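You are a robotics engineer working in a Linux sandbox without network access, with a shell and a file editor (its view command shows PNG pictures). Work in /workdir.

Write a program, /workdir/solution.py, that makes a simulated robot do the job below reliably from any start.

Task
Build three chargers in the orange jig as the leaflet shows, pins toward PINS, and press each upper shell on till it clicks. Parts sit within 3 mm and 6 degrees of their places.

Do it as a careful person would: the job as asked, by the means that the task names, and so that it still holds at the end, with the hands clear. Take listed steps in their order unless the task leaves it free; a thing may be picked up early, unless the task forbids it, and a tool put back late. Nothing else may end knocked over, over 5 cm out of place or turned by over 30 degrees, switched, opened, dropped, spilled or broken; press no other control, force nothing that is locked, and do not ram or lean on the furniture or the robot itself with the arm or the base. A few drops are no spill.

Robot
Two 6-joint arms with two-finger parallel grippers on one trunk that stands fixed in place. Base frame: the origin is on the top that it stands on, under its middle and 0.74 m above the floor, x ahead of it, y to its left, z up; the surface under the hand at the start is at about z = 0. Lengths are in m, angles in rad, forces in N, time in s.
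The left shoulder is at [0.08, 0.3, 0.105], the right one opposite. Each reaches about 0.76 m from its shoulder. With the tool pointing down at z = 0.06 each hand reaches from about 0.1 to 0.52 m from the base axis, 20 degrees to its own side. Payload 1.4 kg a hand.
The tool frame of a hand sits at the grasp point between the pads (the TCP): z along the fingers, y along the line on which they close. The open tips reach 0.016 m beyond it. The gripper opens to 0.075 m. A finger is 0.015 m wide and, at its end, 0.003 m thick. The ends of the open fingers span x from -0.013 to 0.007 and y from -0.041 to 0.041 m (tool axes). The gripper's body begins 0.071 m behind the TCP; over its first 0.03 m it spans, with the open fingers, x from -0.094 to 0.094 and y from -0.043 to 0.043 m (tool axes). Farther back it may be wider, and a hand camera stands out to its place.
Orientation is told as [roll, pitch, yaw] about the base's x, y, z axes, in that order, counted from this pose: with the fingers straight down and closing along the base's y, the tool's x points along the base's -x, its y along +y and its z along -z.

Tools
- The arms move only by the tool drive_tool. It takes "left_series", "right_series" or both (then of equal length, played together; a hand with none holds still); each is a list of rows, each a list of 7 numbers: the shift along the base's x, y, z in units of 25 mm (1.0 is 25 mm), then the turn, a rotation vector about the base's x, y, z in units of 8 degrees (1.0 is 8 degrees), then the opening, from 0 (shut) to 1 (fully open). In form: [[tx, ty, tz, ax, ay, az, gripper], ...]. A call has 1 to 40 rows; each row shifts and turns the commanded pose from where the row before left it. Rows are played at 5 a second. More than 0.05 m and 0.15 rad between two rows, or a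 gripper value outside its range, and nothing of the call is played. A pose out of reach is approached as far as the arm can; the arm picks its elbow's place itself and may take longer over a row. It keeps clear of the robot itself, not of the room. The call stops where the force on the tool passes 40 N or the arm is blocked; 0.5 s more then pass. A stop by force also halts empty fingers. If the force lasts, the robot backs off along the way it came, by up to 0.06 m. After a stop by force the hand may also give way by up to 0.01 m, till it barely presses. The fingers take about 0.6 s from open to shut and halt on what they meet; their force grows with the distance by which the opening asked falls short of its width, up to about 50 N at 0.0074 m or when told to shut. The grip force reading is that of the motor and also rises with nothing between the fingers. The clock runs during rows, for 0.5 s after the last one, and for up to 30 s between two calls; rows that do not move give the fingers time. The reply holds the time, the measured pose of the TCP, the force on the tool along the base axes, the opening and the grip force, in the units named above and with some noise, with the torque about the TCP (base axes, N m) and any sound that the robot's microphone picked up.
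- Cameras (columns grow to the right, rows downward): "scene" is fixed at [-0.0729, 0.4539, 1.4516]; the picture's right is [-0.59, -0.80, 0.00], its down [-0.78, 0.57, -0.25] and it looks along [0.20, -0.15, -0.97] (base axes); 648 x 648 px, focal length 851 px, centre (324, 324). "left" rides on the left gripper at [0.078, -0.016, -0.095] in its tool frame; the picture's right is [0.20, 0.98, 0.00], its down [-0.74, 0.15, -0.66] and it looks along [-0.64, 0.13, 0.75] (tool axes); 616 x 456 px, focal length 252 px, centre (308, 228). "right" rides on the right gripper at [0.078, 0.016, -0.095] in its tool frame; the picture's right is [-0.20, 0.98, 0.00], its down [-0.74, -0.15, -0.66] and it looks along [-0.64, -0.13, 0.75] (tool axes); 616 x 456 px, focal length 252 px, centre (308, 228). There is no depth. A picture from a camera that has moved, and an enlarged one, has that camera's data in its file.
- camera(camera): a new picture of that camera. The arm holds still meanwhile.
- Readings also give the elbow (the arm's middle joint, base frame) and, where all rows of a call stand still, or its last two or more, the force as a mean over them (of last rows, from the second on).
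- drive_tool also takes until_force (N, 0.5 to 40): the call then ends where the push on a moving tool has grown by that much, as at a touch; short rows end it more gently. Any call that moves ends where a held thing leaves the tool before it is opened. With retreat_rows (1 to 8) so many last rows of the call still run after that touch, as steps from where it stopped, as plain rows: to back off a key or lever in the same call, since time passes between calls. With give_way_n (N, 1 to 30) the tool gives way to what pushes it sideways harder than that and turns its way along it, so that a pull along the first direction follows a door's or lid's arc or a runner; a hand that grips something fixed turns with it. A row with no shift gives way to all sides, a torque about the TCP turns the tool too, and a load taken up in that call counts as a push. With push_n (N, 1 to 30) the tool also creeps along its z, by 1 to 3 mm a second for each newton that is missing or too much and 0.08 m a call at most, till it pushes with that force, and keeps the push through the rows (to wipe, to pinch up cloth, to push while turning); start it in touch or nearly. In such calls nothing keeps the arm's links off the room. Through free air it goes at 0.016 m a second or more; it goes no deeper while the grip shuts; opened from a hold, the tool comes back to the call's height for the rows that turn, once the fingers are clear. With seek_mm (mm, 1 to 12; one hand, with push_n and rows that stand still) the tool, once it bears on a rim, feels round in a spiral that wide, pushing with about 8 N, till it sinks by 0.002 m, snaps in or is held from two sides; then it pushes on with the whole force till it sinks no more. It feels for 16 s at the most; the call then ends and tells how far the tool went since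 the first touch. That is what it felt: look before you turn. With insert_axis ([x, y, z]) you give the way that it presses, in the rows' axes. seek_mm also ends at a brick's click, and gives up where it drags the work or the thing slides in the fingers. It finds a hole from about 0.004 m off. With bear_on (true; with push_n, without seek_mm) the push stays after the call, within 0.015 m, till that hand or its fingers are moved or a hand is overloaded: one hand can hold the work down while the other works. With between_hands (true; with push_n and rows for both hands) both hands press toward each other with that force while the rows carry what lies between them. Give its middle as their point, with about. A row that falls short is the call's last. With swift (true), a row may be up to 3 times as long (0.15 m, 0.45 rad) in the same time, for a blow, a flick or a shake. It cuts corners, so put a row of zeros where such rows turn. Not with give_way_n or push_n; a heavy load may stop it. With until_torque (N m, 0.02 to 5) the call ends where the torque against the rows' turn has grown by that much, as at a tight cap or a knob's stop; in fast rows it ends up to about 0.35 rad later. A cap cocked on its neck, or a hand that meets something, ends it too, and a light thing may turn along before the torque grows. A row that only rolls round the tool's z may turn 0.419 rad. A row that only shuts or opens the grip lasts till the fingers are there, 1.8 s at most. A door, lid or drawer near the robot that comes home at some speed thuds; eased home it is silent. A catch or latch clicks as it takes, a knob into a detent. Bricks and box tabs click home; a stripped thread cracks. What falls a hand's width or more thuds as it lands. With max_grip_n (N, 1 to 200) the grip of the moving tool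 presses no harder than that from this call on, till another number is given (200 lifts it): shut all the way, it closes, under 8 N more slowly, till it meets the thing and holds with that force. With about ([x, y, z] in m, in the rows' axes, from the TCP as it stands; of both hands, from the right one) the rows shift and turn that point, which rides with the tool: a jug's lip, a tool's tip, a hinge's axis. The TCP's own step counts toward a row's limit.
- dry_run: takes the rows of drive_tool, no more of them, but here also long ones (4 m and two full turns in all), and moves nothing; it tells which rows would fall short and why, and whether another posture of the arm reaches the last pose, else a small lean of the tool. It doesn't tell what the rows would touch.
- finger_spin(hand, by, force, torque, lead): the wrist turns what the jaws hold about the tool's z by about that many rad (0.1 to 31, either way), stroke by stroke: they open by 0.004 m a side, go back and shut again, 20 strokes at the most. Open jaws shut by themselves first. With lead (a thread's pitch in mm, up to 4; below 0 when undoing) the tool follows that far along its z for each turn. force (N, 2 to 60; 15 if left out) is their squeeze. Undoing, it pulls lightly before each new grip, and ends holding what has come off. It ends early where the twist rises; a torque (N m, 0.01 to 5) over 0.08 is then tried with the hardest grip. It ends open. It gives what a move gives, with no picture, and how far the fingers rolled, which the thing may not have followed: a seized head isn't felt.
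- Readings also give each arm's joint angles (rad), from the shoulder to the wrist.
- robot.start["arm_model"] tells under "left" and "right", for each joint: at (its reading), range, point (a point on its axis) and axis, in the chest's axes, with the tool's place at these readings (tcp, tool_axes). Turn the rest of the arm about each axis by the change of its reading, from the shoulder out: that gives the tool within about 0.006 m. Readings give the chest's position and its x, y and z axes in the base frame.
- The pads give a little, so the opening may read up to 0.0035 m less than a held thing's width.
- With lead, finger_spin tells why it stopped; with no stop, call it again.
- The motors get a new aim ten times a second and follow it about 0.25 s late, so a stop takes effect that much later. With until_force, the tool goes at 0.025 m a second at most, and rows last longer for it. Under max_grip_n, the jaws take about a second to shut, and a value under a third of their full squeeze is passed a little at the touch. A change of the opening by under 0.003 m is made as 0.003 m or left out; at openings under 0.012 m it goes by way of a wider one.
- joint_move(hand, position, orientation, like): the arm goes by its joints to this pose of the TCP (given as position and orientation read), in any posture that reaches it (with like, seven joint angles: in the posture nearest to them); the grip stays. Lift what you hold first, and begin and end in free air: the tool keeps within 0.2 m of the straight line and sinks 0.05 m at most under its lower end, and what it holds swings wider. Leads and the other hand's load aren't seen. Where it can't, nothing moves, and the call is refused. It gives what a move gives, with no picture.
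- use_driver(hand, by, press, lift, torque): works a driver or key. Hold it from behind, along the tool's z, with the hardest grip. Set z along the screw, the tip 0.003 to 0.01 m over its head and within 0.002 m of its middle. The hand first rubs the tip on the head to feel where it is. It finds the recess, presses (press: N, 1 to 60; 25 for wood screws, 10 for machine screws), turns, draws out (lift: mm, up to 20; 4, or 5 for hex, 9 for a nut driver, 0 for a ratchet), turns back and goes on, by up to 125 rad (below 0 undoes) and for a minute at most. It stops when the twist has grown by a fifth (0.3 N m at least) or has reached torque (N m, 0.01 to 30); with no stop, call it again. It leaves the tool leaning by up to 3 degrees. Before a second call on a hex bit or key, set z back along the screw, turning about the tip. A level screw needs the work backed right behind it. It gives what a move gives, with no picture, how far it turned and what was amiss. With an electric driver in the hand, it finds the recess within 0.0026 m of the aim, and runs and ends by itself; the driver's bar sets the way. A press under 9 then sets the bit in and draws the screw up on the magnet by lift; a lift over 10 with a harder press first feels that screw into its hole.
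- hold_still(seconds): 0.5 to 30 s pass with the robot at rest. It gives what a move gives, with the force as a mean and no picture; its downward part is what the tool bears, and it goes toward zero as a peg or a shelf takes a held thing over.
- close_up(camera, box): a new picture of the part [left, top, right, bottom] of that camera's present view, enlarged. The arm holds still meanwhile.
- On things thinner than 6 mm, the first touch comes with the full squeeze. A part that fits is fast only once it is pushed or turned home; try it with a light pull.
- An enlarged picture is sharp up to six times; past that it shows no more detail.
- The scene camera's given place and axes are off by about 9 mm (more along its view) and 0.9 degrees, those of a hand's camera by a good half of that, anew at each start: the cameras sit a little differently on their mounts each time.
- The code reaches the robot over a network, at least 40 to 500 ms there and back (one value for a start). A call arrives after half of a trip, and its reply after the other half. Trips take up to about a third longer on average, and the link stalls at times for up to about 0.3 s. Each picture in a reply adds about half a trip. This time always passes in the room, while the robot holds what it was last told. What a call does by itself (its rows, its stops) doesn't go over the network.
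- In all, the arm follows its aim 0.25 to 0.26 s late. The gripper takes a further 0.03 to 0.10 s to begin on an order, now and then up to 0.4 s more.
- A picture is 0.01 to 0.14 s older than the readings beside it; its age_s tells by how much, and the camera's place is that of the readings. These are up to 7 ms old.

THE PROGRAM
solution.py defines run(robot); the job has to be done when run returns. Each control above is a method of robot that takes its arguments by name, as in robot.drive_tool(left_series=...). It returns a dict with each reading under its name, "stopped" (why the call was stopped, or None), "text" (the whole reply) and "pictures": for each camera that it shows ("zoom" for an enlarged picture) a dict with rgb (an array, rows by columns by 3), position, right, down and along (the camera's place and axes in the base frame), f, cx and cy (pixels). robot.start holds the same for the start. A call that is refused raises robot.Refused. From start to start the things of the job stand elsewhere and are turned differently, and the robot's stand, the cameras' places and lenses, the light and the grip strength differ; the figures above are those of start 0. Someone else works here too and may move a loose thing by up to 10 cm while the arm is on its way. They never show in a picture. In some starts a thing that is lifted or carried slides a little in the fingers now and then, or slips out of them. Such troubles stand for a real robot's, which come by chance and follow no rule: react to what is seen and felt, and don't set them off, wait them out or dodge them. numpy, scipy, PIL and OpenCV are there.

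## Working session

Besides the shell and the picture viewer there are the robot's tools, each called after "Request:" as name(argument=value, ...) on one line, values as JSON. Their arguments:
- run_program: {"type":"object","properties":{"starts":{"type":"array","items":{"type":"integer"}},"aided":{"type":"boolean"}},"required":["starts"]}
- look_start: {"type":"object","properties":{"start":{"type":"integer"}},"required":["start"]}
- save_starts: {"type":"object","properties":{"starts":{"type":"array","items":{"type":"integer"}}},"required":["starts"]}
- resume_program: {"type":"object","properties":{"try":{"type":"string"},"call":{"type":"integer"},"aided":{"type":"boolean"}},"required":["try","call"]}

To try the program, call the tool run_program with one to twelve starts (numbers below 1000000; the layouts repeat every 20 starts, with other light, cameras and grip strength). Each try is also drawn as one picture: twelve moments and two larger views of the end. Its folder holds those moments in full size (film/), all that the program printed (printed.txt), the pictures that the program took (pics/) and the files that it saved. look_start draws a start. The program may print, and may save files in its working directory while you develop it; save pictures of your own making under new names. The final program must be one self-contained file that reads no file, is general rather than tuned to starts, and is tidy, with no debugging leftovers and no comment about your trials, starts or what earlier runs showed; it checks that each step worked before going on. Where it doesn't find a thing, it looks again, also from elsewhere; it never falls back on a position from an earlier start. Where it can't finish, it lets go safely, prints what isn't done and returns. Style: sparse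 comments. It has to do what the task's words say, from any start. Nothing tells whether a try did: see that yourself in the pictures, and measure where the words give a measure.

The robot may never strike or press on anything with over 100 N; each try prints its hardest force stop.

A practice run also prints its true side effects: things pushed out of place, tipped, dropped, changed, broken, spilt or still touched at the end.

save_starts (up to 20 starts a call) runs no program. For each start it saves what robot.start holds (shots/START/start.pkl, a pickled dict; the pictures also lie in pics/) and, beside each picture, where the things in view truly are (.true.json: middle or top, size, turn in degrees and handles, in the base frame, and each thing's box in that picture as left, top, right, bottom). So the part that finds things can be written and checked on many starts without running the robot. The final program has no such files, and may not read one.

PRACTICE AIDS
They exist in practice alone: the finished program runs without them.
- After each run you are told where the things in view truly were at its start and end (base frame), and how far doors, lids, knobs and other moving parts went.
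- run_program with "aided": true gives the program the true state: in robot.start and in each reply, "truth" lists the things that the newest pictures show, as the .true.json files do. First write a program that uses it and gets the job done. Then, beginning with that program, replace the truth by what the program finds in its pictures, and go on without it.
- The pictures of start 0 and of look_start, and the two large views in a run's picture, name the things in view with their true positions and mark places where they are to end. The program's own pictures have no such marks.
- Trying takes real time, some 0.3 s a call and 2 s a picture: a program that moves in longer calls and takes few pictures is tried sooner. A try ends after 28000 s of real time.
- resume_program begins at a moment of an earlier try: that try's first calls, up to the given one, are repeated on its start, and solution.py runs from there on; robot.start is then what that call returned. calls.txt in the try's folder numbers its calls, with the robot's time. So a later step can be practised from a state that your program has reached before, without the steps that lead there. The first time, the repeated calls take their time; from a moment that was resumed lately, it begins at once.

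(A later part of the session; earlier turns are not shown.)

```bash
cd /workdir && cat src/c_vision.py
```

```text
# ---------------------------------------------------------------- vision

def tone(rgb):
    return np.log(np.maximum(rgb, 0) + 20.0)


def greenish(rgb):
    return (rgb[..., 1] > 1.35 * rgb[..., 0] + 3) & (rgb[..., 1] > 1.15 * rgb[..., 2])


@dataclass
class Fit:
    at: np.ndarray
    doubt: np.ndarray   # covariance of a shift and turn in the thing's own frame
    share: float        # of the expected edge points, how many were found
    count: int

    @property
    def evidence(self):
        return (self.share - 0.5) * self.count


class View:
    """A picture, the camera's pose, and the things that are expected in it."""

    def __init__(self, raw, camera=None, things=()):
        self.smooth = cv2.GaussianBlur(np.asarray(raw["rgb"], np.float32), (0, 0), 0.7)
        self.f = raw["f"]
        self.centre = np.array([raw["cx"], raw["cy"]]) - 0.5
        self.size = np.array(self.smooth.shape[1::-1])
        self.told = frame(raw["position"], [raw["right"], raw["down"], raw["along"]])
        self.camera = self.told if camera is None else camera
        self.things = list(things)
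        self.gradients = {}

    def project(self, pts):
        pts = put(inv(self.camera), pts)
        return self.f * pts[..., :2] / np.maximum(pts[..., 2:], 1e-3) + self.centre

    def rays(self, uv):
        rays = np.concatenate([(uv - self.centre) / self.f, np.ones(uv.shape[:-1] + (1,))], -1)
        return unit(rays) @ self.camera[:3, :3].T

    def onto(self, uv, height):
        """Where pixels lie on a level plane."""
        rays, eye = self.rays(uv), self.camera[:3, 3]
        return eye + rays * (height - eye[2]) / np.minimum(rays[..., 2:], -0.05)

    def scale(self, at):
        return self.f / np.linalg.norm((at - self.camera)[:3, 3])

    def inside(self, uv, margin=0):
        return ((uv >= margin) & (uv <= self.size - 1 - margin)).all(-1)

    def sample(self, uv):
        return cv2.remap(self.smooth, uv.astype(np.float32), None, cv2.INTER_LINEAR, borderMode=cv2.BORDER_REPLICATE)

    def colours(self, pts):
        """The colours at points, and which of them are in the picture."""
        uv = self.project(pts)
        return self.sample(uv.reshape(-1, uv.shape[-2], 2)).reshape(pts.shape), self.inside(uv)

    def trace(self, things, uv):
        """Depth, colour and the number of the thing that each pixel should show."""
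        rays = self.rays(uv)
        depth, owner = np.full(len(rays), 1e4), np.full(len(rays), -1)
        colour = np.tile(np.array(GROUND, float), (len(rays), 1))
        for k, thing in enumerate(things):
            d, c = thing.shape.cast(put(inv(thing.at), self.camera[:3, 3]), rays @ thing.at[:3, :3])
            hit = d < depth
            depth[hit], colour[hit], owner[hit] = d[hit], c[hit], k
        return depth, colour, owner

    def unlikeness(self, thing, at):
        """How much the picture differs from a thing's colours at a pose; more than one if it is mostly hidden."""
        uv = self.project(put(at, thing.shape.pts))
        blur = 1.3 * self.scale(at) * 40 / np.ptp(uv, axis=0)
        uv = np.dstack(np.meshgrid(*np.linspace(uv.min(0), uv.max(0), 40).T))
        whole = self.trace([Thing(thing.shape, at)], uv.reshape(-1, 2))[2] == 0
        _, colour, owner = self.trace(self.with_thing(thing, at), uv.reshape(-1, 2))
        seen = self.inside(uv) & (owner == 0).reshape(40, 40)
        if seen.sum() <= 0.4 * whole.sum():
            return 2
        soft = lambda rgb: cv2.GaussianBlur(rgb * seen[..., None], (0, 0), blur[0], sigmaY=blur[1])[seen]
        weight = soft(np.ones((40, 40, 3)))
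        error = tone(soft(self.sample(uv)) / weight) - tone(soft(colour.reshape(40, 40, 3)) / weight)
        red, green, blue = error.mean(0)
        return np.linalg.norm([error.std(0).mean(), 0.25 * (green + 0.2), 0.2 * (red - blue)])

    def with_thing(self, thing, at):
        return [Thing(thing.shape, at)] + [t for t in self.things if t is not thing]

    def edge_points(self, shape, at, gap):
        """Points along the edges that face the camera, their normals in the picture, and their edges' numbers."""
        eye = put(inv(at), self.camera[:3, 3])
        a, b, n1, n2, bevel = np.split(shape.edges, [3, 6, 9, 12], axis=1)
        f1, f2 = ((eye - a) * n1).sum(1), ((eye - a) * n2).sum(1)
        reach = np.linalg.norm(np.cross(unit(b - a), eye - a), axis=1)
        ahead = inv(self.camera) @ at
        seen = (np.maximum(f1, f2) > 0) & (put(ahead, a)[:, 2] > 10) & (put(ahead, b)[:, 2] > 10)
        # A broken edge shows at its outer line against the background, else at its lower line.
        inward = np.where(np.minimum(f1, f2) > 0.05 * reach, n1[:, 2] > n2[:, 2], np.abs(f1) > np.abs(f2))
        shift = -bevel * np.where(inward[:, None], n1, n2)
        a, b = (a + shift)[seen], (b + shift)[seen]
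        along = self.project(put(at, b)) - self.project(put(at, a))
        count = ((np.linalg.norm(along, axis=1) - 2) // gap).clip(0, 150).astype(int)
        edge = np.repeat(np.arange(len(a)), count)
        t = (np.arange(len(edge)) - np.repeat(np.cumsum(count) - count, count) + 0.7) / (count[edge] + 0.4)
        pts = a[edge] + t[:, None] * (b - a)[edge]
        keep = self.inside(self.project(put(at, pts)), 4)
        return pts[keep], unit(along[edge])[keep] @ [[0, 1], [-1, 0]], edge[keep]

    def edges(self, thing, at, gap=None):
        """The edge points of a thing that would show at this pose, with the step in tone across each."""
        gap = gap or np.clip(thing.shape.size.max() * self.scale(at) / 10, 3, 6)
        pts, normal, edge = self.edge_points(thing.shape, at, gap)
        uv, far = self.project(put(at, pts)), np.linalg.norm(put(at, pts) - self.camera[:3, 3], axis=1)
        aside = 1.2 + 0.5 * self.f / far[:, None]
        sides = np.vstack([uv - aside * normal, uv + aside * normal])
        depth, colour, owner = self.trace(self.with_thing(thing, at), sides)
        depth, colour, owner = depth.reshape(2, -1), colour.reshape(2, -1, 3), owner.reshape(2, -1)
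        slack = 1.5 + 4 * aside[:, 0] * far / self.f
        mine = ((owner == 0) & (np.abs(depth - far) < slack)).any(0) & (depth.min(0) > far - slack)
        step = tone(colour[1]) - tone(colour[0])
        keep = mine & (np.linalg.norm(step, axis=1) > 0.3)
        return pts[keep], normal[keep], step[keep], edge[keep]

    def hits(self, uv, normal, step, reach):
        """The offsets along each normal at which the expected step peaks, and their quality from 0 to 1."""
        offsets = np.arange(-reach - 1.5, reach + 1.6, 0.5)
        line = uv[:, None] + offsets[:, None] * normal[:, None]
        along = (normal @ [[0, 1], [-1, 0]])[:, None]
        colour = sum(self.sample(line + s * along) for s in (-2.2, -0.7, 0.7, 2.2)) / 4
        before, after = colour[:, :-4], colour[:, 4:]
        change, way = (after - before) / ((before + after) / 2 + 20), unit(step)[:, None]
        strength = (change * way).sum(2)
        strength = np.minimum(strength, 2 * strength - 0.5 * np.linalg.norm(change, axis=2))
        slope = ((after - before) * way).sum(2)
        left, mid, right = slope[:, :-2], slope[:, 1:-1], slope[:, 2:]
        peak = (mid > left) & (mid >= right) & (mid > 3)
        quality = np.where(peak, strength[:, 1:-1] / (0.12 + 0.2 * np.linalg.norm(step, axis=1)[:, None]), 0).clip(0)
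        at = offsets[3:-3] + 0.25 * (left - right) / np.where(peak, left - 2 * mid + right, -1)
        best = np.argsort(-quality, axis=1)[:, :3]
        quality = np.take_along_axis(quality, best, 1)
        quality = quality / np.maximum(quality[:, :1], 1)
        return np.take_along_axis(at, best, 1), np.where(quality > 0.15, quality, 0)

    def fit(self, thing, at, slack, reaches=(7, 4, 2)):
        """Moves a thing from `at` till its edges lie on those pictured; `slack` is its doubt in each of six ways."""
        x, prior = np.zeros(6), np.diag(1 / np.square(slack))
        for reach in reaches:
            T = at @ pose(x[:3], x[3:])
            pts, normal, step, edge = self.edges(thing, T)
            if len(pts) < 6:
                return Fit(at, np.linalg.inv(prior), 0, 0)
            offsets, quality = self.hits(self.project(put(T, pts)), normal, step, reach)
            J = slopes(lambda d: (self.project(put(T @ pose(d[:3], d[3:]), pts)) * normal).sum(1), 6)
            # The errors along one edge are alike, so a long edge counts for less than its points.
            worth = np.minimum(1, (4 / np.bincount(edge)[edge]) ** 0.5)
            for blur in np.geomspace(0.6 * reach, max(0.6, 0.2 * reach), 7):
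                like = quality * np.exp(-0.5 * (offsets / blur) ** 2)
                miss = (like * offsets).sum(1) / (like.sum(1) + 1e-9)
                weight = worth * like.sum(1) / (like.sum(1) + 0.15) / blur ** 2
                H = prior + J.T @ (J * weight[:, None])
                change = np.linalg.solve(H, J.T @ (weight * miss) - prior @ x)
                x, offsets = x + change, offsets - (J @ change)[:, None]
        found = np.minimum(1, 2 * (quality * (np.abs(offsets) < 1.2)).max(1))
        return Fit(at @ pose(x[:3], x[3:]), np.linalg.inv(H), float(found.mean()), len(pts))

    def scores(self, thing, at, poses, blur):
        """How well the edges that show at one pose fit the picture under each of many poses near it."""
        if blur not in self.gradients:
            soft = tone(cv2.GaussianBlur(self.smooth, (0, 0), blur))
            self.gradients[blur] = np.dstack([cv2.Sobel(soft, cv2.CV_32F, *d) for d in ((1, 0), (0, 1))]) * blur / 3
        pts, normal, step, _ = self.edges(thing, at, gap=3 * blur)
        size = np.linalg.norm(step, axis=1, keepdims=True)
        probe = (normal[:, :, None] * unit(step)[:, None]).reshape(-1, 6) / (0.12 + 0.2 * size)
        scores = []
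        for some in np.array_split(poses, len(poses) // 1000 + 1):
            uv = self.project(pts @ some[:, :3, :3].transpose(0, 2, 1) + some[:, None, :3, 3])
            ok = self.inside(uv)
            column, row = np.rint(uv * ok[..., None]).astype(int).transpose(2, 0, 1)
            seen = np.einsum("nkc,kc->nk", self.gradients[blur][row, column], probe.astype(np.float32))
            scores.append((np.tanh(seen) * ok).sum(1) / (len(pts) + 5))
        return np.concatenate(scores)

    def best_fit(self, thing, groups, slack, blur, most=3):
        """Fits a thing from the likeliest of many poses, which come in groups of similar ones."""
        ranked = []
        for poses in groups:
            scores = self.scores(thing, poses[len(poses) // 2], poses, blur)
            ranked.append((scores.max(), poses[scores.argmax()]))
        ranked.sort(key=lambda entry: -entry[0])
        fits = [self.fit(thing, at, slack, (2.5 * blur, 4, 2)) for _, at in ranked[:most]]
        return max(fits, key=lambda fit: fit.evidence)

    def search(self, thing, at, slack, spread, headings=(0,)):
        """Finds a thing that lies within `spread` of a pose and within 15 degrees of one of the headings."""
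        blur = float(np.clip(round(2 * self.scale(at)) / 2, 1, 4))
        step = 1.5 * blur / self.scale(at)
        shifts = np.array([flat(x, y, 0) for x, y, _ in box(span(spread, step), span(spread, step), [0])]) - np.eye(4)
        turns = span(0.27, min(0.13, 3 * step / thing.shape.size.max()))
        groups = [np.concatenate([at @ flat(0, 0, 0, h + turn) + shifts for turn in turns]) for h in headings]
        return self.best_fit(thing, groups, slack, blur, most=4)

    def patches(self, kind):
        """Poses of the patches that stand out in a kind's tint and have about its size."""
        bright = tone(self.smooth) @ np.array(kind.tint, np.float32)
        length, breadth, height = kind.shape.size
        eye, found = self.camera[:3, 3], []
        for level in np.linspace(np.median(bright), bright.max(), 12)[1:-1]:
            for outline in cv2.findContours((bright > level).astype(np.uint8), cv2.RETR_LIST, cv2.CHAIN_APPROX_SIMPLE)[0]:
                if cv2.contourArea(outline) < 20:
                    continue
                pts = self.onto(outline[:, 0].astype(float), TRAY_FLOOR + 0.6 * height)
                (x, y), sides, _ = cv2.minAreaRect(pts[:, :2].astype(np.float32))
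                slant = np.hypot(x - eye[0], y - eye[1]) / eye[2]
                extra = np.sort(sides) - np.sort([length, breadth])
                fits = (extra < 8 + height * slant).all() and max(sides) > 0.8 * max(length, breadth) and extra[0] > -22
                if fits and slant < 1.8 and all(apart(flat(x, y, 0), other) > 5 for other in found):
                    found.append(flat(x, y, TRAY_FLOOR))
        return found
```

```bash
cd /workdir && cat src/d_arm.py; cat dbg.py
```

```text
# ---------------------------------------------------------------- the arms

class Chain:
    """An arm's kinematics, from the model that the robot gives at the start."""

    JOINTS = [0, 1, 3, 4, 5, 6]

    def __init__(self, model, chest):
        self.rest = np.array(model["at"])[self.JOINTS]
        self.low, self.high = np.array(model["range"])[self.JOINTS].T
        self.points = put(chest, np.array(model["point"])[self.JOINTS] * 1000)
        self.axes = unit(np.array(model["axis"])[self.JOINTS]) @ chest[:3, :3].T
        self.tool = chest @ frame(model["tcp"], model["tool_axes"])

    def forward(self, q):
        """The tool's pose, and how each joint shifts and turns it."""
        T, spots = np.eye(4), []
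        for point, axis, angle in zip(self.points, self.axes, q - self.rest):
            spots.append((put(T, point), T[:3, :3] @ axis))
            step = pose(turn=axis * angle)
            step[:3, 3] = point - step[:3, :3] @ point
            T = T @ step
        T = T @ self.tool
        points, axes = np.array(spots).transpose(1, 0, 2)
        return T, np.vstack([np.cross(axes, T[:3, 3] - points).T, axes.T])

    def solve(self, goal, q):
        """Joint angles for a tool pose, and by how much they miss it."""
        weight = np.array([1, 1, 1, 200, 200, 200])
        for _ in range(25):
            T, J = self.forward(q)
            miss = shift_between(T, goal) * weight
            if np.linalg.norm(miss) < 0.01:
                break
            J = J * weight[:, None]
            step = np.linalg.solve(J.T @ J + 30 * np.eye(6), J.T @ miss)
            q = np.clip(q + step / max(1, 2.5 * np.abs(step).max()), self.low, self.high)
        return q, np.linalg.norm(miss)


class Arm:
    """Moves a hand to true poses, learning how its readings err and how its joints trail their aim."""

    # Errors of the readings: the base's shift, the tool's shift, the joints' offsets, the joints' play.
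    DOUBT = np.r_[12, 12, 1.5, 2, 2, 2, 0.025, 0.015, 0.02, 0.04, 0.04, 0.04, 0.003, 0.002, 0.002, 0.003, 0.003, 0.003]
    FRICTION = np.array([4, 11, 7, 5, 6, 6]) / 1000
    SCATTER = np.array([1.3, 2.8, 3.2, 2.8, 2, 2]) / 1000
    TRAVEL, SQUEEZE = 80, 20

    def __init__(self, robot, name):
        self.robot, self.name = robot, name
        start = robot.start
        self.chain = Chain(start["arm_model"][name], frame(start["chest position"], start["chest axes"]))
        self.base = self.chain.points[0] * [1, 1, 0]
        self.error, self.doubt = np.zeros(18), np.diag(self.DOUBT ** 2)
        self.sag, self.friction = np.zeros(6), self.FRICTION.copy()
        self.q = self.q_seen = self.chain.rest
        self.held, self.grip, self.clicked = None, None, False
        self.take(start)
        self.aim, self.opening = self.q, min(self.width, 75)
        self.mount = inv(self.read) @ View(start["pictures"][name]).told

    def take(self, reply):
        self.reply = reply
        turn = Rot.from_euler("xyz", reply[self.name + "_orientation"]).as_rotvec()
        self.read = pose(np.array(reply[self.name + "_position"]) * 1000, turn) @ FINGERS_DOWN
        self.q = self.chain.solve(self.read, np.array(reply[self.name + "_joint angles"])[Chain.JOINTS])[0]
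        self.width = reply[self.name + "_width"] * 1000
        self.clicked |= any(line.startswith("heard") and ("snap" in line or "click" in line)
                            for line in reply.get("text", "").splitlines())
        if self.held:
            self.held.at = self.tool() @ self.grip

    def tool(self, change=0):
        e = self.error + change
        return pose(e[:3]) @ self.chain.forward(self.q + e[6:12] + e[12:])[0] @ pose(e[3:6])

    def joints_for(self, goal, near=None):
        e = self.error
        if near is None:
            near = np.array([-self.bearing(goal), 0.5, 1.3, 1.3, np.pi / 2, 0])
        q, miss = self.chain.solve(pose(-e[:3]) @ goal @ pose(-e[3:6]), near + e[6:12] + e[12:])
        return q - e[6:12] - e[12:], miss

    def bearing(self, T):
        return np.arctan2(T[1, 3] - self.base[1], T[0, 3] - self.base[0])

    def reaches(self, goal):
        """Whether the hand gets to a pose with some room to spare, and to travel height over it."""
        outward = np.array([np.cos(self.bearing(goal)), np.sin(self.bearing(goal)), 0])
        for T in (pose(15 * outward) @ goal, pose(-15 * outward) @ goal, raised(goal, self.TRAVEL - goal[2, 3])):
            q, miss = self.joints_for(T)
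            if miss > 0.5 or (np.minimum(q - self.chain.low, self.chain.high - q) < 0.06).any():
                return False
        return True

    def learn(self, thing_at, fit, ways=slice(6)):
        """Corrects the readings by a thing of known pose that was fitted from the present camera pose."""
        in_tool = inv(self.tool()) @ fit.at
        miss = lambda change: twist(inv(self.tool(change) @ in_tool) @ thing_at)[ways]
        noise = (fit.doubt + np.diag([0.1, 0.1, 0.1, 0.001, 0.001, 0.001]) ** 2)[ways, ways]
        change = np.zeros(18)
        for _ in range(2):
            H = slopes(lambda d: miss(change + d), 18)
            gain = self.doubt @ H.T @ np.linalg.inv(H @ self.doubt @ H.T + noise)
            change = gain @ (H @ change - miss(change))
        self.error, self.doubt = self.error + change, self.doubt - gain @ H @ self.doubt

    def picture(self, focus=None):
        """A view through the hand's camera, enlarged on the points given."""
        kept = np.r_[np.ones(12), 0.8 * np.exp(-np.abs(self.q - self.q_seen).max() / 0.2) * np.ones(6)]
        self.error, self.q_seen = kept * self.error, self.q
        self.doubt = self.doubt * np.outer(kept, kept) + np.diag((1.0002 - kept ** 2) * self.DOUBT ** 2)
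        if focus is None:
            raw = self.robot.camera(camera=self.name)["pictures"][self.name]
        else:
            whole = View(self.robot.start["pictures"][self.name], self.tool() @ self.mount)
            uv = whole.project(focus)
            half = whole.size / 2 * np.clip(((np.ptp(uv, axis=0) + 30) / whole.size).max(), 0.4, 1)
            middle = np.clip((uv.min(0) + uv.max(0)) / 2, half, whole.size - half)
            corners = [int(round(v)) for v in np.r_[middle - half, middle + half]]
            raw = self.robot.close_up(camera=self.name, box=corners)["pictures"]["zoom"]
        return View(raw, self.tool() @ self.mount, [Thing(finger_shape(self.width), self.tool())])

    def calibrate(self):
        """Finds how the camera sits on the hand from the outline of the fingers; tells whether they showed well."""
        for opening, shift in ((75, 6), (30, 1), (75, 0.5)):
            self.open(opening)
            view = self.picture(put(self.tool(), box((7, -20), (-48, 48), (FINGERTIP, -25))))
            fingers = view.things[0]
            steps = span(2.5 * shift, 1.5)
            shifts = box(steps, steps, [0])
            groups = [np.array([pose(view.camera[:3, :3] @ np.add(s, (0, 0, z))) @ fingers.at for s in shifts])
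                      for z in span(2 * shift, 3)]
            fit = view.best_fit(fingers, groups, [shift] * 3 + [0.004] * 3, blur=3)
            if fit.share < 0.65:
                return False
            self.mount = inv(fit.at) @ view.camera
        return True

    def play(self, path, opening=None, **options):
        """Drives the aim through joint angles, a row each, and then sets the fingers."""
        rows, last = [], self.chain.forward(self.aim)[0]
        for q in path:
            T = self.chain.forward(q)[0]
            step = shift_between(last, T)
            parts = int(max(np.linalg.norm(step[:3]) / 45, np.linalg.norm(step[3:]) / 0.14)) + 1
            rows += [[*(step[:3] / 25 / parts), *(np.degrees(step[3:]) / 8 / parts), self.opening / 75]] * parts
            last = T
        self.aim, self.opening = path[-1], self.opening if opening is None else opening
        rows.append([0] * 6 + [self.opening / 75])
        for first in range(0, len(rows), 40):
            series = {self.name + "_series": np.array(rows[first:first + 40]).tolist()}
            self.take(self.robot.drive_tool(**series, **options))
            if self.reply["stopped"] or "out of reach" in self.reply["text"]:
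                self.aim = self.q
                raise Trouble(f"the {self.name} arm was stopped ({self.reply['stopped'] or 'out of reach'})")

    def reach_for(self, q, joints=True, via=(), free=True):
        """Moves the chosen joints to q, aiming beyond it by their friction."""
        start = self.q
        way = np.sign(q - (via[-1] if len(via) else start)) * joints
        aim = np.where(joints, q + self.sag + way * self.friction, start + self.sag)
        self.play([v + self.sag for v in via] + [aim])
        if free:
            short = np.clip((q - self.q) * joints, -0.015, 0.015)
            self.sag = np.clip(self.sag + 0.3 * short, -0.012, 0.012)
            self.friction = np.clip(self.friction + 0.1 * way * short, 0.4 * self.FRICTION, 2.5 * self.FRICTION)

    def line(self, goal, speed, start=None):
        """Joint angles on the way to a pose, swinging round the arm's base; `speed` is in mm a row."""
        q = self.q if start is None else start
        ends = [self.chain.forward(j)[0] for j in (q, self.joints_for(goal)[0])]
        bearings = [self.bearing(T) for T in ends]
        A, B = [flat(0, 0, 0, -b) @ pose(-self.base) @ T for b, T in zip(bearings, ends)]
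        step, swing = shift_between(A, B), bearings[1] - bearings[0]
        yaws = [yaw_of(T @ FINGERS_DOWN) for T in (A, B)]
        lean = twist(inv(flat(0, 0, 0, -yaws[0]) @ A) @ flat(0, 0, 0, -yaws[1]) @ B)[3:]
        length = np.linalg.norm(np.r_[step[:3], swing * max(A[0, 3], B[0, 3]), 250 * np.diff(yaws), 250 * lean])
        path = []
        for t in np.linspace(0, 1, int(1.3 * length / speed) + 2)[1:]:
            t = t - 0.6 * np.sin(2 * np.pi * t) / (2 * np.pi)
            T = flat(0, 0, 0, t * (yaws[1] - yaws[0])) @ A @ pose(turn=t * lean)
            T[:3, 3] = A[:3, 3] + t * step[:3]
            q = self.chain.solve(flat(*self.base, bearings[0] + t * swing) @ T, q)[0]
            path.append(q)
        return path

    def go(self, goal, speed=6, free=True):
        path = self.line(goal, speed)
        self.reach_for(path[-1], via=path[:-1], free=free)

    def travel(self, goal):
        """Goes up to travel height, across, and down to the goal."""
        path = [self.q]
        if self.tool()[2, 3] < self.TRAVEL - 5:
            path += self.line(raised(self.tool(), self.TRAVEL - self.tool()[2, 3]), 14)
        path += self.line(raised(goal, max(0, self.TRAVEL - goal[2, 3])), 28, path[-1])
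        if goal[2, 3] < self.TRAVEL:
            path += self.line(goal, 12, path[-1])
        self.reach_for(path[-1], via=path[1:-1])

    def miss(self, goal, point):
        return shift_between(self.tool() @ point, goal @ point)

    def nudge(self, goal, point, weights, free=True):
        """A small step toward a pose, by those joints that promise the least error at `point` of the tool."""
        if np.linalg.norm(self.miss(goal, point) * [1, 1, 1, 100, 100, 100]) > 20:
            return self.go(goal, free=free)
        T, J = self.chain.forward(self.q)
        J[:3] += np.cross(J[3:].T, T[:3, :3] @ point[:3, 3]).T
        J, miss = J * np.array(weights)[:, None], self.miss(goal, point) * weights
        options = []
        for joints in np.array(list(itertools.product((False, True), repeat=6)))[1:]:
            step = np.linalg.lstsq(J * joints, miss, rcond=None)[0]
            scatter = np.square(J * joints * self.SCATTER).sum()
            options.append((np.square(J @ step - miss).sum() + scatter, step, joints))
        _, step, joints = min(options, key=lambda option: option[0])
        self.reach_for(self.q + step, joints, free=free)

    def settle(self, goal, point, weights, tries=6):
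        """Nudges till the weighted error is under one."""
        for _ in range(tries):
            if np.linalg.norm(self.miss(goal, point) * weights) < 1:
                break
            self.nudge(goal, point, weights)

    def press(self, forces):
        """Pushes with the shut fingers, harder each time till it clicks, and lifts them off."""
        drive = lambda rows, **options: self.take(self.robot.drive_tool(**{self.name + "_series": rows}, **options))
        top = self.tool()[2, 3]
        for force in forces:
            drive([[0] * 7] * 10, push_n=force)
            if self.clicked or self.reply["stopped"]:
                break
        # The push leaves the aim well below the hand, by a depth that isn't told.
        for _ in range(8):
            drive([[0, 0, 0.3, 0, 0, 0, 0]] * 3)
            if self.tool()[2, 3] > top + 5:
                break
        self.aim = self.q + self.sag - self.friction * np.sign(self.q - self.joints_for(raised(self.tool(), 10))[0])

    def open(self, opening):
        if abs(opening - self.opening) > 1:
            self.play([self.q + self.sag], opening, max_grip_n=self.SQUEEZE)




# ---- development hooks
import pickle as _pk, time as _time, sys as _sys, traceback as _tb
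np.set_printoptions(precision=2, suppress=True, linewidth=200)
_LOG = open("log.txt", "w"); _T0 = _time.time(); _REC = dict(calls=[], fits=[]); _N = [0]
def _log(*a): print(f"{_N[0]:4d} {_time.time()-_T0:6.0f}", *a, file=_LOG, flush=True)
_K = np.array([1, 1, 1, 1e3, 1e3, 1e3])
def _f(v): return " ".join(f"{x:.1f}" if i < 3 else f"{x:.0f}" for i, x in enumerate(np.asarray(v) * _K))
class _Robot:
    def __init__(s, r):
        s.r, s.start, s.Refused = r, r.start, r.Refused
        _REC["start"] = {k: v for k, v in r.start.items()}
    def __getattr__(s, name):
        def call(**kw):
            rep = getattr(s.r, name)(**kw); _N[0] += 1
            rec = dict(rep); rec["pictures"] = {k: {a: b for a, b in p.items() if a != "rgb"} for k, p in rep.get("pictures", {}).items()}
            _REC["calls"].append((name, kw, rec))
            for p in rep.get("pictures", {}).values(): p["n"] = _N[0]
            ex = [l for l in rep["text"].split("\n") if l and not l.startswith(("left_", "right_", "chest", "time_s")) and "joints allow" not in l]
            if ex and name not in ("camera", "close_up"): _log("  TEXT", ex, rep["stopped"])
            return rep
        return call
def _wrap(cls, name, after=None, before=None):
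    f = getattr(cls, name)
    def g(self, *a, **k):
        if before: before(self, *a, **k)
        r = f(self, *a, **k)
        if after: after(self, r, *a, **k)
        return r
    setattr(cls, name, g)
def _name(t): return t.kind.name if t.kind else "jig" if len(t.shape.solids) > 20 else "fingers"
_depth = [0]
def _vinit(s, r, raw, *a, **k): s.n = raw.get("n", 0)
_wrap(View, "__init__", _vinit)
def _rec(s, thing, fit, how):
    _REC["fits"].append(dict(n=s.n, name=_name(thing), at=fit.at, was=thing.at, share=fit.share, count=fit.count, camera=s.camera, how=how,
        things=[(_name(t), t.at) for t in s.things if t is not thing], width=2 * (s.things[0].shape.pts[:, 1].max() - 28) if s.things else 0))
    _log(f"    {how} #{s.n} {_name(thing)} {fit.share:.2f}/{fit.count} at {fit.at[:3,3]} d {_f(twist(inv(thing.at) @ fit.at))}")
def _b(s, *a, **k): _depth[0] += 1
def _a(s, r, thing, *a, **k):
    _depth[0] -= 1
    if s.f > 300 or r.share > 0.65 or not thing.kind: _rec(s, thing, r, "best")
_wrap(View, "best_fit", _a, _b)
_wrap(View, "fit", lambda s, r, thing, *a, **k: _depth[0] or _rec(s, thing, r, "fit"))
def _rf(s, r, q, joints=True, via=(), free=True):
    _log(f"   {s.name[0]} move{len(via)} {''.join(str(int(j)) for j in np.ones(6)*joints)} at {s.tool()[:3,3].round(1)} miss {_f(shift_between(s.read, s.chain.forward(q)[0]))} | dq {((q-s.q)*1e3).round()} sag {(s.sag*1e3).round()} F {s.reply[s.name+'_force']} w {s.width:.1f}")
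_wrap(Arm, "reach_for", _rf)
_wrap(Arm, "open", lambda s, r, o: _log(f"   {s.name[0]} open {o} -> {s.width:.1f} {s.reply[s.name+'_gripper_force']}"))
_wrap(Arm, "calibrate", lambda s, r: _log("mount", _f(twist(s.mount))))
for _m in ("pick", "insert", "set_down", "release", "stock", "stopover", "find_jig", "close", "recover"):
    if hasattr(Station, _m):
        _wrap(Station, _m, before=lambda s, *a, _m=_m, **k: _log(_m.upper(), *[getattr(x, "name", None) or (_name(x) + str(x.at[:3, 3]) if isinstance(x, Thing) else x if isinstance(x, int) else "") for x in a]))
_wrap(Station, "sight_bay", lambda s, r, arm, bay, part: _log(f"  bay {bay} {part.kind.name} off {_f(twist(inv(s.seat(part.kind, bay)) @ part.at))}" + (f" grip {_f(twist(inv(hold(part.kind, 0, 0)  ) @ inv(arm.grip)))}" if arm.held else "")))
_wrap(Station, "seated", lambda s, r, part, bay, *a: _log(f"  SEATED {r} {_f(twist(inv(s.seat(part.kind, bay)) @ part.at))}"))
_wrap(View, "unlikeness", lambda s, r, thing, at: s.f > 300 and _log(f"      unlike #{s.n} {thing.kind.name} {r:.2f} yaw {yaw_of(at):.2f}"))
_wrap(Station, "spot", lambda s, r, view: _log("SPOT", [(p.kind.name[:3], *p.at[:3, 3].round().astype(int).tolist()) for p in s.loose]))
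_wrap(Arm, "press", lambda s, r, f: _log("PRESSED", s.clicked, s.tool()[:3, 3]))
_run = run
_print = print
def print(*a, **k):
    if "file" not in k: _log("PRINT", *a)
    _print(*a, **k)
def run(robot):
    try: _run(_Robot(robot))
    except BaseException: _log(_tb.format_exc()); raise
    finally: _pk.dump(_REC, open("rec.pkl", "wb")); _print(f"real {_time.time()-_T0:.0f} s, cpu {_time.process_time():.0f} s")
```

```bash
cd /workdir && cat src/e_job.py
```

```text
# ---------------------------------------------------------------- the job

# How far a pose may be off in each of its six ways.
RESTING = (8, 8, 2.5, 0.012, 0.012, 0.1)
ASTRAY = (8, 8, 5, 0.02, 0.02, 0.1)
PLACED = (1, 1, 1, 0.015, 0.015, 0.02)
FIRM = (1, 0.5, 1, 0.006, 0.015, 0.008)
SLID = (3, 0.5, 3, 0.012, 0.05, 0.012)
ALL_ROUND = np.arange(12) * np.pi / 6
TIPS = flat(0, 0, FINGERTIP)


def hold(kind, turn, lean):
    """The tool's pose in the frame of a part that it grips."""
    tips = flat(*kind.tips, turn) @ pose((0, 0, 5 * abs(np.sin(lean))), (0, -lean, 0))
    return tips @ TIPS @ FINGERS_DOWN


def level(T, height):
    return flat(T[0, 3], T[1, 3], height, yaw_of(T))


def corners(thing, margin=0):
    return np.vstack([put(thing.at, thing.shape.pts) + d for d in box((-margin, margin), (-margin, margin), [0])])


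def covers(thing, at):
    return (np.abs(put(inv(thing.at), at[:3, 3]) - thing.shape.centre)[:2] < thing.shape.size[:2] / 2 + 3).all()


def jig_guesses(view):
    """Where a jig-sized patch of orange shows, likeliest first."""
    x, y = np.meshgrid(np.arange(0, 640, 4.0), np.arange(-700, 700, 4.0), indexing="ij")
    rgb, seen = view.colours(np.dstack([x, y, np.full_like(x, JIG_TOP)]))
    orange = (rgb[..., 0] > 1.4 * rgb[..., 1]) & (rgb[..., 0] > 1.6 * rgb[..., 2]) & (rgb[..., 0] > 40)
    votes = (seen * (1.0 * orange - greenish(rgb))).astype(np.float32)
    u, v = np.meshgrid(span(144, 4), span(144, 4), indexing="ij")
    yaws = span(np.pi / 2, 0.035)
    plates = [(abs(u * np.cos(a) + v * np.sin(a)) < 76) & (abs(v * np.cos(a) - u * np.sin(a)) < 118) for a in yaws]
    sums = np.array([cv2.filter2D(votes, -1, plate.astype(np.float32)) for plate in plates])
    sums[:, (x < 150) | (x > 480)] = 0
    for _ in range(2):
        k, i, j = np.unravel_index(sums.argmax(), sums.shape)
        if sums[k, i, j] > 600:
            yield flat(x[i, j], y[i, j], JIG_TOP, yaws[k])
        sums[:, np.hypot(x - x[i, j], y - y[i, j]) < 250] = 0


class Station:
    def __init__(self, robot):
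        self.robot = robot
        self.arms = [Arm(robot, "left"), Arm(robot, "right")]
        self.active = None
        self.jig = None
        self.places = []
        self.loose = []
        self.bays = [{} for _ in BAYS]
        self.closed = set()

    def parts(self):
        return self.loose + [part for bay in self.bays for part in bay.values()]

    def lacking(self, kind):
        return sum(part.kind is kind for part in self.parts()) < len(BAYS)

    def seat(self, kind, bay):
        shell = self.bays[bay].get(LOWER)
        return (shell.at if shell else self.jig.at @ flat(0, BAYS[bay], 0)) @ pose(kind.seat)

    # -- looking

    def lookout(self, arm, x, y, back=60):
        """A pose from which the hand's camera overlooks a place."""
        bearing = arm.bearing(flat(x, y, 0))
        radius = np.clip(np.hypot(x - arm.base[0], y - arm.base[1]) - back, 185, 360)
        return flat(*arm.base, bearing) @ flat(radius, 0, 135) @ FINGERS_DOWN

    def nearest(self, at):
        return min(self.arms, key=lambda arm: apart(pose(arm.base), at))

    def park(self, arm):
        arm.travel(self.lookout(arm, arm.base[0] + 100, 1.4 * arm.base[1]))

    def use(self, arm):
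        if self.active not in (None, arm):
            self.park(self.active)
        self.active = arm
        return arm

    def look(self, arm, focus=None):
        view = arm.picture(focus)
        view.things += [self.jig] * (self.jig is not None) + self.parts()
        self.refresh(arm, view)
        return view

    def refresh(self, arm, view):
        view.things[0].at, view.camera = arm.tool(), arm.tool() @ arm.mount
        if arm.held:
            arm.held.at = arm.tool() @ arm.grip

    def overlook(self, x, y):
        arm = self.use(self.nearest(flat(x, y, 0)))
        arm.travel(self.lookout(arm, x, y))
        return self.look(arm)

    def calibrate(self, arm):
        for x, y in ((400, 0), (100, 0.4), (300, -0.4), (300, 0.5)):
            arm.travel(self.lookout(arm, arm.base[0] + x, (1 + y) * arm.base[1]))
            if arm.calibrate():
                return self.park(arm)
        raise Trouble("the fingers don't show against the background")

    def first_sight(self, arm, jig, turns):
        """Fits the jig from a hand whose readings are not corrected yet."""
        self.use(arm).travel(self.lookout(arm, *jig.at[:2, 3], back=20))
        view = self.look(arm)
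        steps = span(0.15, 0.015)
        swings = np.array([view.camera @ pose(turn=s) @ inv(view.camera) for s in box(steps, steps, [0])])
        ray = (jig.at - view.camera)[:3, 3]
        fits = []
        for turn in turns:
            groups = [np.concatenate([swings @ pose(far * ray) @ jig.at @ flat(0, 0, 0, turn + yaw)
                                      for yaw in span(0.11, 0.035)]) for far in (-0.06, 0, 0.06)]
            fits.append(view.best_fit(jig, groups, (20, 20, 20, 0.1, 0.1, 0.1), blur=3))
        best = int(np.argmax([fit.evidence for fit in fits]))
        if fits[best].share < 0.6 or fits[best].count < 60:
            return False
        jig.at = jig.at @ flat(0, 0, 0, turns[best])
        arm.learn(jig.at, fits[best])
        return True

    def find_jig(self):
        views = itertools.chain([View(self.robot.camera(camera="scene")["pictures"]["scene"])],
                                (self.overlook(300, y) for y in (150, -150, 350, -350, 0)))
        for view in views:
            for at in jig_guesses(view):
                jig, near = Thing(jig_shape(), at), self.nearest(at)
                if self.first_sight(near, jig, (0, np.pi)):
                    self.jig = jig
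                    self.first_sight(self.arms[near is self.arms[0]], jig, (0,))
                    self.places = [put(jig.at, (x, y, 0))[:2] for y in (300, -300, 200, -200, 420, -420, 0)
                                   for x in (-50, 90)]
                    return
        raise Trouble("the jig wasn't found")

    def floor_under(self, view, part):
        x, y = part.shape.size[:2] / 2 + 8
        around = [(u * x, v * y, 0) for u, v, _ in box(span(1, 0.25), span(1, 0.25), [0]) if max(abs(u), abs(v)) == 1]
        rgb, seen = view.colours(put(level(part.at, 0), around))
        if covers(self.jig, part.at):
            return JIG_TOP
        return 0 if (greenish(rgb) & seen).sum() > 0.6 * seen.sum() else TRAY_FLOOR

    def facing(self, view, part, fit, slack, heading):
        """Of a fit and its reverse, the one nearer to a heading, unless the other looks clearly more like the part."""
        fits = [fit, view.fit(part, fit.at @ flat(0, 0, 0, np.pi), slack)]
        fits.sort(key=lambda f: -np.cos(yaw_of(f.at) - heading))
        return fits[int(view.unlikeness(part, fits[0].at) > 1.15 * view.unlikeness(part, fits[1].at))]

    def spot(self, view):
        """Notes the loose parts that a view shows, after a closer look at each."""
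        guesses = []
        for kind in filter(self.lacking, STEPS):
            for at in view.patches(kind):
                if apart(at, self.jig.at) < 560 and not any(covers(other, at) for other in self.parts()):
                    part = Thing(kind.shape, at, kind)
                    fit = view.search(part, at, ASTRAY, 10, ALL_ROUND)
                    part.at = fit.at
                    if fit.share > 0.65 and view.unlikeness(part, fit.at) < 1.5 * kind.unlike:
                        guesses.append((fit.evidence, part))
        tried = []
        for _, part in sorted(guesses, key=lambda guess: -guess[0]):
            rivals = self.parts() + [other for other in tried if other.kind is part.kind]
            if self.lacking(part.kind) and not any(covers(other, part.at) for other in rivals):
                tried.append(part)
                view = self.look(self.active, corners(part, 10))
                fit = view.search(part, part.at, ASTRAY, 8, ALL_ROUND)
                fit = self.facing(view, part, fit, ASTRAY, yaw_of(self.jig.at))
                if fit.share > 0.7 and fit.count >= 20 and view.unlikeness(part, fit.at) < part.kind.unlike:
                    part.at = fit.at
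                    part.at = level(fit.at, self.floor_under(view, part))
                    self.loose.append(part)

    def stock(self, kind, near=None):
        """The loose parts of a kind; looks about, first near a place, while some are unknown."""
        if near is not None:
            self.spot(self.overlook(*near[:2, 3]))
            self.places.sort(key=lambda place: np.linalg.norm(place - near[:2, 3]))
        for _ in self.places:
            if not self.lacking(kind):
                break
            self.places = self.places[1:] + self.places[:1]
            self.spot(self.overlook(*self.places[-1]))
        return [part for part in self.loose if part.kind is kind]

    def sight_jig(self, arm, view):
        fit = view.fit(self.jig, self.jig.at, (4, 4, 4, 0.015, 0.015, 0.015), (10, 5, 2))
        if fit.share < 0.7:
            fit = max(fit, view.search(self.jig, self.jig.at, (5, 5, 5, 0.02, 0.02, 0.02), 12), key=lambda f: f.share)
        if fit.share < 0.45:
            raise Trouble("the jig isn't where it was")
        arm.learn(self.jig.at, fit)
        self.refresh(arm, view)

    def sight_held(self, arm, view):
        """Checks how the part sits in the fingers, and follows it if it has slid."""
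        part = arm.held
        fit = view.fit(part, part.at, FIRM, (4, 2))
        if fit.share > 0.7 and np.abs(put(fit.at - part.at, part.shape.pts)).max() < 0.4:
            return
        if fit.share < 0.75:
            about = pose(part.kind.tips)
            shifts = [pose(s) @ about for s in box(span(9, 1.5), [0], span(9, 1.5))]
            groups = [np.array([part.at @ s @ pose(turn=(0, tilt, 0)) @ inv(about) for s in shifts])
                      for tilt in span(0.5, 0.08)]
            other = view.best_fit(part, groups, SLID, blur=3)
            fit = other if other.share > fit.share + 0.1 else fit
        if fit.share < 0.45:
            raise Trouble(f"the {part.kind.name} doesn't show in the fingers")
        part.at, arm.grip = fit.at, inv(arm.tool()) @ fit.at

    def sight_bay(self, arm, bay, part):
        """Looks at a bay and at the part that the hand holds or has let go there."""
        centre = self.jig.at @ flat(0, BAYS[bay], 0)
        view = self.look(arm, np.vstack([put(centre, box((-62, 62), (-30, 30), (0, 16))), corners(part)]))
        self.sight_jig(arm, view)
        if arm.held:
            self.sight_held(arm, view)
        shell = self.bays[bay].get(LOWER)
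        if shell and part.kind is not UPPER:
            shell.at = view.fit(shell, centre, (0.3, 0.3, 0.05, 0.001, 0.001, 0.003), (3, 2)).at
        return view

    def sight_loose(self, arm, part):
        view = self.look(arm, corners(part, 15))
        fit = self.facing(view, part, view.search(part, part.at, RESTING, 14), RESTING, yaw_of(part.at))
        if fit.share < 0.6 or view.unlikeness(part, fit.at) > 1.4 * part.kind.unlike:
            raise Trouble(f"the {part.kind.name} isn't where it was")
        if np.cos(yaw_of(fit.at) - yaw_of(part.at)) < 0:
            part.at = level(fit.at, part.at[2, 3])
            raise Replan
        arm.learn(level(fit.at, part.at[2, 3]), fit, slice(2, 3))
        part.at = level(arm.tool() @ arm.mount @ inv(view.camera) @ fit.at, part.at[2, 3])

    # -- planning

    def ways(self, kind, at, leans):
        """The arms and holds with which a part at a pose can be reached, the most upright first."""
        for lean, turn in itertools.product(leans, (0, np.pi)):
            for arm in sorted(self.arms, key=lambda a: apart(pose(a.base), at)):
                if apart(pose(arm.base), at) < 540 + 250 * lean and arm.reaches(at @ hold(kind, turn, lean)):
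                    yield arm, hold(kind, turn, lean), lean

    def direct(self, kind, at, goal):
        return next((way for way in self.ways(kind, at, (0, 0.17)) if way[0].reaches(goal @ way[1])), None)

    def next_move(self, kind, parts, bays):
        plans = [[self.direct(kind, part.at, self.seat(kind, bay)) for bay in bays] for part in parts]
        cost = np.array([[(1000 * plan[2] if plan else 2000) + (apart(part.at, self.seat(kind, bay)) / 100) ** 2
                          for plan, bay in zip(row, bays)] for row, part in zip(plans, parts)])
        i, j = min(zip(*linear_sum_assignment(cost)), key=lambda pair: cost[pair])
        return parts[i], bays[j], plans[i][j]

    def stopover(self, part, goal):
        """An arm, a hold and a bare place on the table from which the part can then be taken to its goal."""
        kind = part.kind
        ways = list(self.ways(kind, part.at, (0, 0.17, 0.3, 0.42)))
        length, breadth = kind.shape.size[:2] / 2 + (12, 18)
        room = box(np.linspace(-length, max(length, 37), 14), np.linspace(-breadth, breadth, 9), [0])
        for x, y in ((170, 0), (170, 130), (170, -130), (430, 0), (430, 150), (430, -150)):
            view = self.overlook(x, y)
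            spots = [flat(x + u, y + v, 0, yaw) for u, v, yaw in box(span(40, 20), span(80, 20), span(1.6, 0.4))]
            for spot in sorted(spots, key=lambda s: abs(yaw_of(s)) + apart(s, flat(x, y, 0)) / 100):
                rgb, seen = view.colours(put(spot, room))
                if np.hypot(*spot[:2, 3]) > 155 and (greenish(rgb) & seen).all() and self.direct(kind, spot, goal):
                    for arm, grip, _ in ways:
                        if arm.reaches(spot @ grip):
                            return arm, grip, spot
        raise Trouble(f"no way was found to bring the {kind.name} within reach")

    # -- handling

    def pick(self, arm, part, grip):
        kind = part.kind
        self.use(arm).open(kind.width + 16)
        rise = max(kind.shape.size[2], 20) + 12 - kind.tips[2]
        arm.travel(raised(part.at @ grip, rise))
        for _ in range(3):
            self.sight_loose(arm, part)
            miss = arm.miss(raised(part.at @ grip, rise), np.eye(4))
            if np.abs(miss * [1, 1, 1, 50, 50, 80]).max() < 5:
                break
            arm.go(raised(part.at @ grip, rise))
        arm.go(part.at @ grip, 5)
        arm.settle(part.at @ grip, TIPS, (0.6, 0.6, 1.3, 30, 30, 35), tries=4)
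        if abs(arm.miss(part.at @ grip, TIPS)[2]) > 2.5:
            raise Trouble(f"the fingers didn't get down beside the {kind.name}")
        arm.open(0)
        if not kind.width - 4 < arm.width < kind.width + 2:
            raise Trouble(f"the fingers missed the {kind.name}")
        off = twist(grip @ inv(arm.tool()) @ part.at)
        arm.held, arm.grip = part, inv(grip) @ pose(off[:3] * [1, 0, 1], off[3:] * [0, 1, 0])
        self.sight_held(arm, self.look(arm, corners(part, 5)))

    def release(self, arm):
        kind, arm.held = arm.held.kind, None
        arm.open(kind.width + 7)
        arm.go(raised(arm.tool(), 24), 5, free=False)

    def set_down(self, arm, spot):
        part = arm.held
        arm.travel(raised(spot, 14) @ inv(arm.grip))
        self.sight_held(arm, self.look(arm, corners(part, 5)))
        arm.go(raised(spot, -3) @ inv(arm.grip), 3, free=False)
        part.at = level(arm.tool() @ arm.grip, spot[2, 3])
        self.release(arm)

    def insert(self, arm, bay):
        part, kind = arm.held, arm.held.kind
        weights = np.array([1, 1, 0.5, 25, 25, max(25, kind.shape.size[0] / 2)]) / 0.7
        goal = lambda height, shift=(0, 0): self.seat(kind, bay) @ flat(*shift, height) @ inv(arm.grip)
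        arm.clicked = False
        arm.travel(goal(kind.entry + 14))
        for shift in ((0, 0), (0, 0), (0.8, 0), (-0.8, 0), (0, 0.7), (0, -0.7)):
            self.sight_bay(arm, bay, part)
            arm.go(goal(kind.entry + 3, shift), 4)
            for _ in range(4):
                arm.settle(goal(kind.entry + 3, shift), arm.grip, weights)
                self.sight_bay(arm, bay, part)
                if np.linalg.norm(arm.miss(goal(kind.entry + 3, shift), arm.grip) * weights) < 1.3:
                    break
            arm.nudge(goal(kind.entry - 2, shift), arm.grip, weights, free=False)
            arm.go(goal(-3, shift), 2.5, free=False)
            self.sight_bay(arm, bay, part)
            if self.seated(part, bay):
                break
            arm.go(goal(kind.entry + 8), 5, free=False)
        else:
            raise Trouble(f"the {kind.name} won't go into its seat")
        self.release(arm)
        view = self.sight_bay(arm, bay, part)
        fit = view.fit(part, self.seat(kind, bay), PLACED)
        part.at = fit.at
        if fit.share < 0.6 or not self.seated(part, bay):
            raise Trouble(f"the {kind.name} isn't seated")
        self.loose.remove(part)
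        part.at, self.bays[bay][kind] = self.seat(kind, bay), part

    def close(self, arm, bay):
        part = self.bays[bay][UPPER]
        for x in (0, 0, 25, -25):
            over = self.seat(UPPER, bay) @ flat(x, 0, part.shape.size[2] + 6) @ TIPS @ FINGERS_DOWN
            arm.open(0)
            arm.go(over, 4)
            arm.settle(over, TIPS, (0.5, 0.5, 0.3, 20, 20, 5), tries=3)
            arm.press((12, 20, 25, 30))
            if arm.clicked:
                return self.closed.add(bay)
        print(f"charger {bay + 1} didn't click")

    def seated(self, part, bay):
        off = np.abs(put(inv(self.seat(part.kind, bay)) @ part.at - np.eye(4), part.shape.pts)).max(0)
        return (off < (2.5, 2.5, 2.8)).all()

    def recover(self, part, home):
        """Puts back a part that is still in the fingers; else forgets where it was."""
        arm = self.active
        if arm.held and arm.width > part.kind.width - 4:
            return self.set_down(arm, home)
        arm.held = None
        arm.open(part.kind.width + 10)
        self.loose.remove(part)

    def fill(self, kind):
        near = None
        for _ in range(9):
            bays = [k for k, bay in enumerate(self.bays) if kind not in bay]
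            if not bays:
                return
            parts = self.stock(kind, near)
            if not parts:
                break
            part, bay, plan = self.next_move(kind, parts, bays)
            home, near = part.at, None
            try:
                if plan:
                    self.pick(plan[0], part, plan[1])
                    self.insert(plan[0], bay)
                    if kind is UPPER:
                        self.close(plan[0], bay)
                else:
                    arm, grip, spot = self.stopover(part, self.seat(kind, bay))
                    self.pick(arm, part, grip)
                    self.set_down(arm, spot)
            except Replan:
                continue
            except Trouble as trouble:
                print(f"{trouble}; trying again")
                near = self.active.tool()
                self.recover(part, home)
        raise Trouble(f"not every {kind.name} is in its place")

    def build(self):
        for arm in self.arms:
            self.calibrate(arm)
        self.find_jig()
        for kind in STEPS:
            self.fill(kind)


def run(robot):
    station = Station(robot)
    try:
        station.build()
    except Trouble as trouble:
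        print("Not done:", trouble)
    station.use(None)
```

```bash
cd /workdir && for d in runs/019_*; do echo "== $d"; grep -v "^real" $d/printed.txt | head -14 | cut -c1-160; done; ls runs/019_start20 | head -20; cat ov.py | head -60; cat tmp/ins.py
```

```text
== runs/019_start20
== runs/019_start21
the heat shield isn't where it was; trying again
the heat shield isn't seated; trying again
Not done: not every heat shield is in its place
== runs/019_start23
the fingers didn't get down beside the board; trying again
the pin block isn't where it was; trying again
the heat shield isn't where it was; trying again
the heat shield isn't seated; trying again
the heat shield isn't where it was; trying again
the heat shield doesn't show in the fingers; trying again
Not done: the heat shield doesn't show in the fingers
== runs/019_start24
the board isn't where it was; trying again
the port block won't go into its seat; trying again
the upper shell won't go into its seat; trying again
the upper shell won't go into its seat; trying again
Not done: the left arm was stopped (out of reach)
== runs/019_start25
the heat shield isn't seated; trying again
Not done: not every heat shield is in its place
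== runs/019_start29
the upper shell won't go into its seat; trying again
the upper shell won't go into its seat; trying again
== runs/019_start31
the pin block isn't where it was; trying again
== runs/019_start32
the heat shield isn't seated; trying again
the heat shield won't go into its seat; trying again
the heat shield won't go into its seat; trying again
the heat shield doesn't show in the fingers; trying again
the heat shield doesn't show in the fingers; trying again
the heat shield doesn't show in the fingers; trying again
the heat shield isn't where it was; trying again
the heat shield doesn't show in the fingers; trying again
Not done: not every heat shield is in its place
== runs/019_start34
the board isn't seated; trying again
the board won't go into its seat; trying again
Not done: the left arm was stopped (stopped in row 14 (left hand): the held thing left the tool; the commanded pose is now the measured one)
== runs/019_start36
the heat shield isn't seated; trying again
Not done: not every heat shield is in its place
== runs/019_start38
the pin block isn't where it was; trying again
the heat shield isn't seated; trying again
the heat shield won't go into its seat; trying again
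the heat shield won't go into its seat; trying again
the heat shield won't go into its seat; trying again
the heat shield won't go into its seat; trying again
the heat shield won't go into its seat; trying again
the heat shield won't go into its seat; trying again
the heat shield won't go into its seat; trying again
Not done: not every heat shield is in its place
== runs/019_start39
the jig isn't where it was; trying again
the jig isn't where it was; trying again
the jig isn't where it was; trying again
the lower shell isn't where it was; trying again
the jig isn't where it was; trying again
the jig isn't where it was; trying again
the jig isn't where it was; trying again
the jig isn't where it was; trying again
the lower shell isn't where it was; trying again
Not done: not every lower shell is in its place
calls.txt
film
film.png
log.txt
pics
printed.txt
rec.pkl
solution.py
"""python ov.py run n [n...] : overlay of the fits of picture n -> tmp/ov.png"""
import sys, pickle, glob, json
from lib import *
from PIL import Image
np.set_printoptions(precision=2, suppress=True, linewidth=200)
KINDS = {k.name: k for k in STEPS}
JIG = jig_shape()
class Run:
    def __init__(s, d):
        s.d = d if d.startswith("runs") else "runs/" + d
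        s.rec = pickle.load(open(s.d + "/rec.pkl", "rb"))
    def raw(s, n):
        name, kw, rep = s.rec["calls"][n - 1]
        (key, p), = rep["pictures"].items()
        k = sum(1 for c in s.rec["calls"][:n - 1] if c[2]["pictures"])
        f = sorted((g for g in glob.glob(f"{s.d}/pics/*.png") if "/000_" not in g), key=lambda g: int(g.split("/")[-1].split("_")[0]))[k]
        return dict(p, rgb=np.array(Image.open(f).convert("RGB")))
    def thing(s, name, at, width):
        if name == "jig": return Thing(JIG, at)
        if name == "fingers": return Thing(finger_shape(width), at)
        return Thing(KINDS[name].shape, at, KINDS[name])
    def fits(s, n): return [f for f in s.rec["fits"] if f["n"] == n]
    def setup(s, f):
        t = s.thing(f["name"], f["was"], f["width"])
        v = View(s.raw(f["n"]), f["camera"], [s.thing(a, b, f["width"]) for a, b in f["things"]] + [t])
        return v, t
def draw(img, v, t, at, k):
    pts, normal, step, edge = v.edges(t, at)
    if not len(pts): return
    uv = v.project(put(at, pts)); off, q = v.hits(uv, normal, step, 3)
    for p, n, o, qq in zip(uv, normal, off, q):
        good = ((qq > 0) & (np.abs(o) < 1.2)).any()
        c = (0, 255, 0) if good else (255, 0, 255) if qq[0] > 0 else (255, 0, 0)
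        a = (p + 0.5) * k - 0.5; tng = np.array([-n[1], n[0]]) * 2
        cv2.line(img, tuple(np.rint((a - tng) * 16).astype(int)), tuple(np.rint((a + tng) * 16).astype(int)), c, 1, cv2.LINE_AA, 4)
if __name__ == "__main__":
    r = Run(sys.argv[1]); outs = []
    ns = [a for a in sys.argv[2:] if not a.startswith("-")]
    k = 2 if len(ns) == 1 else 1.25 if len(ns) <= 4 else 0.8
    for n in map(int, ns):
        img = cv2.resize(r.raw(n)["rgb"], None, fx=k, fy=k, interpolation=cv2.INTER_CUBIC)
        if "-r" not in sys.argv:
            for f in r.fits(n):
                v, t = r.setup(f); draw(img, v, t, f["at"], k)
        cv2.putText(img, str(n), (5, 18), 0, 0.6, (255, 255, 0), 2); outs.append(img)
    cols = 1 if len(outs) == 1 else 2 if len(outs) <= 4 else 3
    h, w = max(o.shape[0] for o in outs), max(o.shape[1] for o in outs)
    M = np.zeros((h * -(-len(outs) // cols), w * cols, 3), np.uint8)
    for i, o in enumerate(outs): M[i // cols * h:i // cols * h + o.shape[0], i % cols * w:i % cols * w + o.shape[1]] = o
    Image.fromarray(M).save("tmp/ov.png")
"""per kind: attempts at seating, and offsets in failed ones"""
import re,glob,sys,numpy as np,collections
run=sys.argv[1]; ok=collections.Counter(); bad=collections.defaultdict(list); first=collections.Counter(); n=collections.Counter()
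for f in sorted(glob.glob(f'runs/{run}_*/log.txt')):
    kind=None; rel=True
    for l in open(f):
        m=re.search(r'PICK \w+ (\w+)',l)
        if m: kind=m[1]
        if 'INSERT' in l: rel=False; k=0; n[kind]+=1
        if 'RELEASE' in l: rel=True
        m=re.search(r'SEATED (\w+) (.*)',l)
        if m and not rel:
            if m[1]=='True': ok[kind]+=1; first[kind]+=k==0
            else: bad[kind].append(f[14:f.index('/log')]+':'+l.split()[0]+' '+m[2])
            k+=1
for k in n:
    print(k,'inserts',n[k],'ok',ok[k],'first go',first[k],'failed attempts',len(bad[k]))
    if k in sys.argv[2:]: print('  '+'\n  '.join(bad[k]))
```

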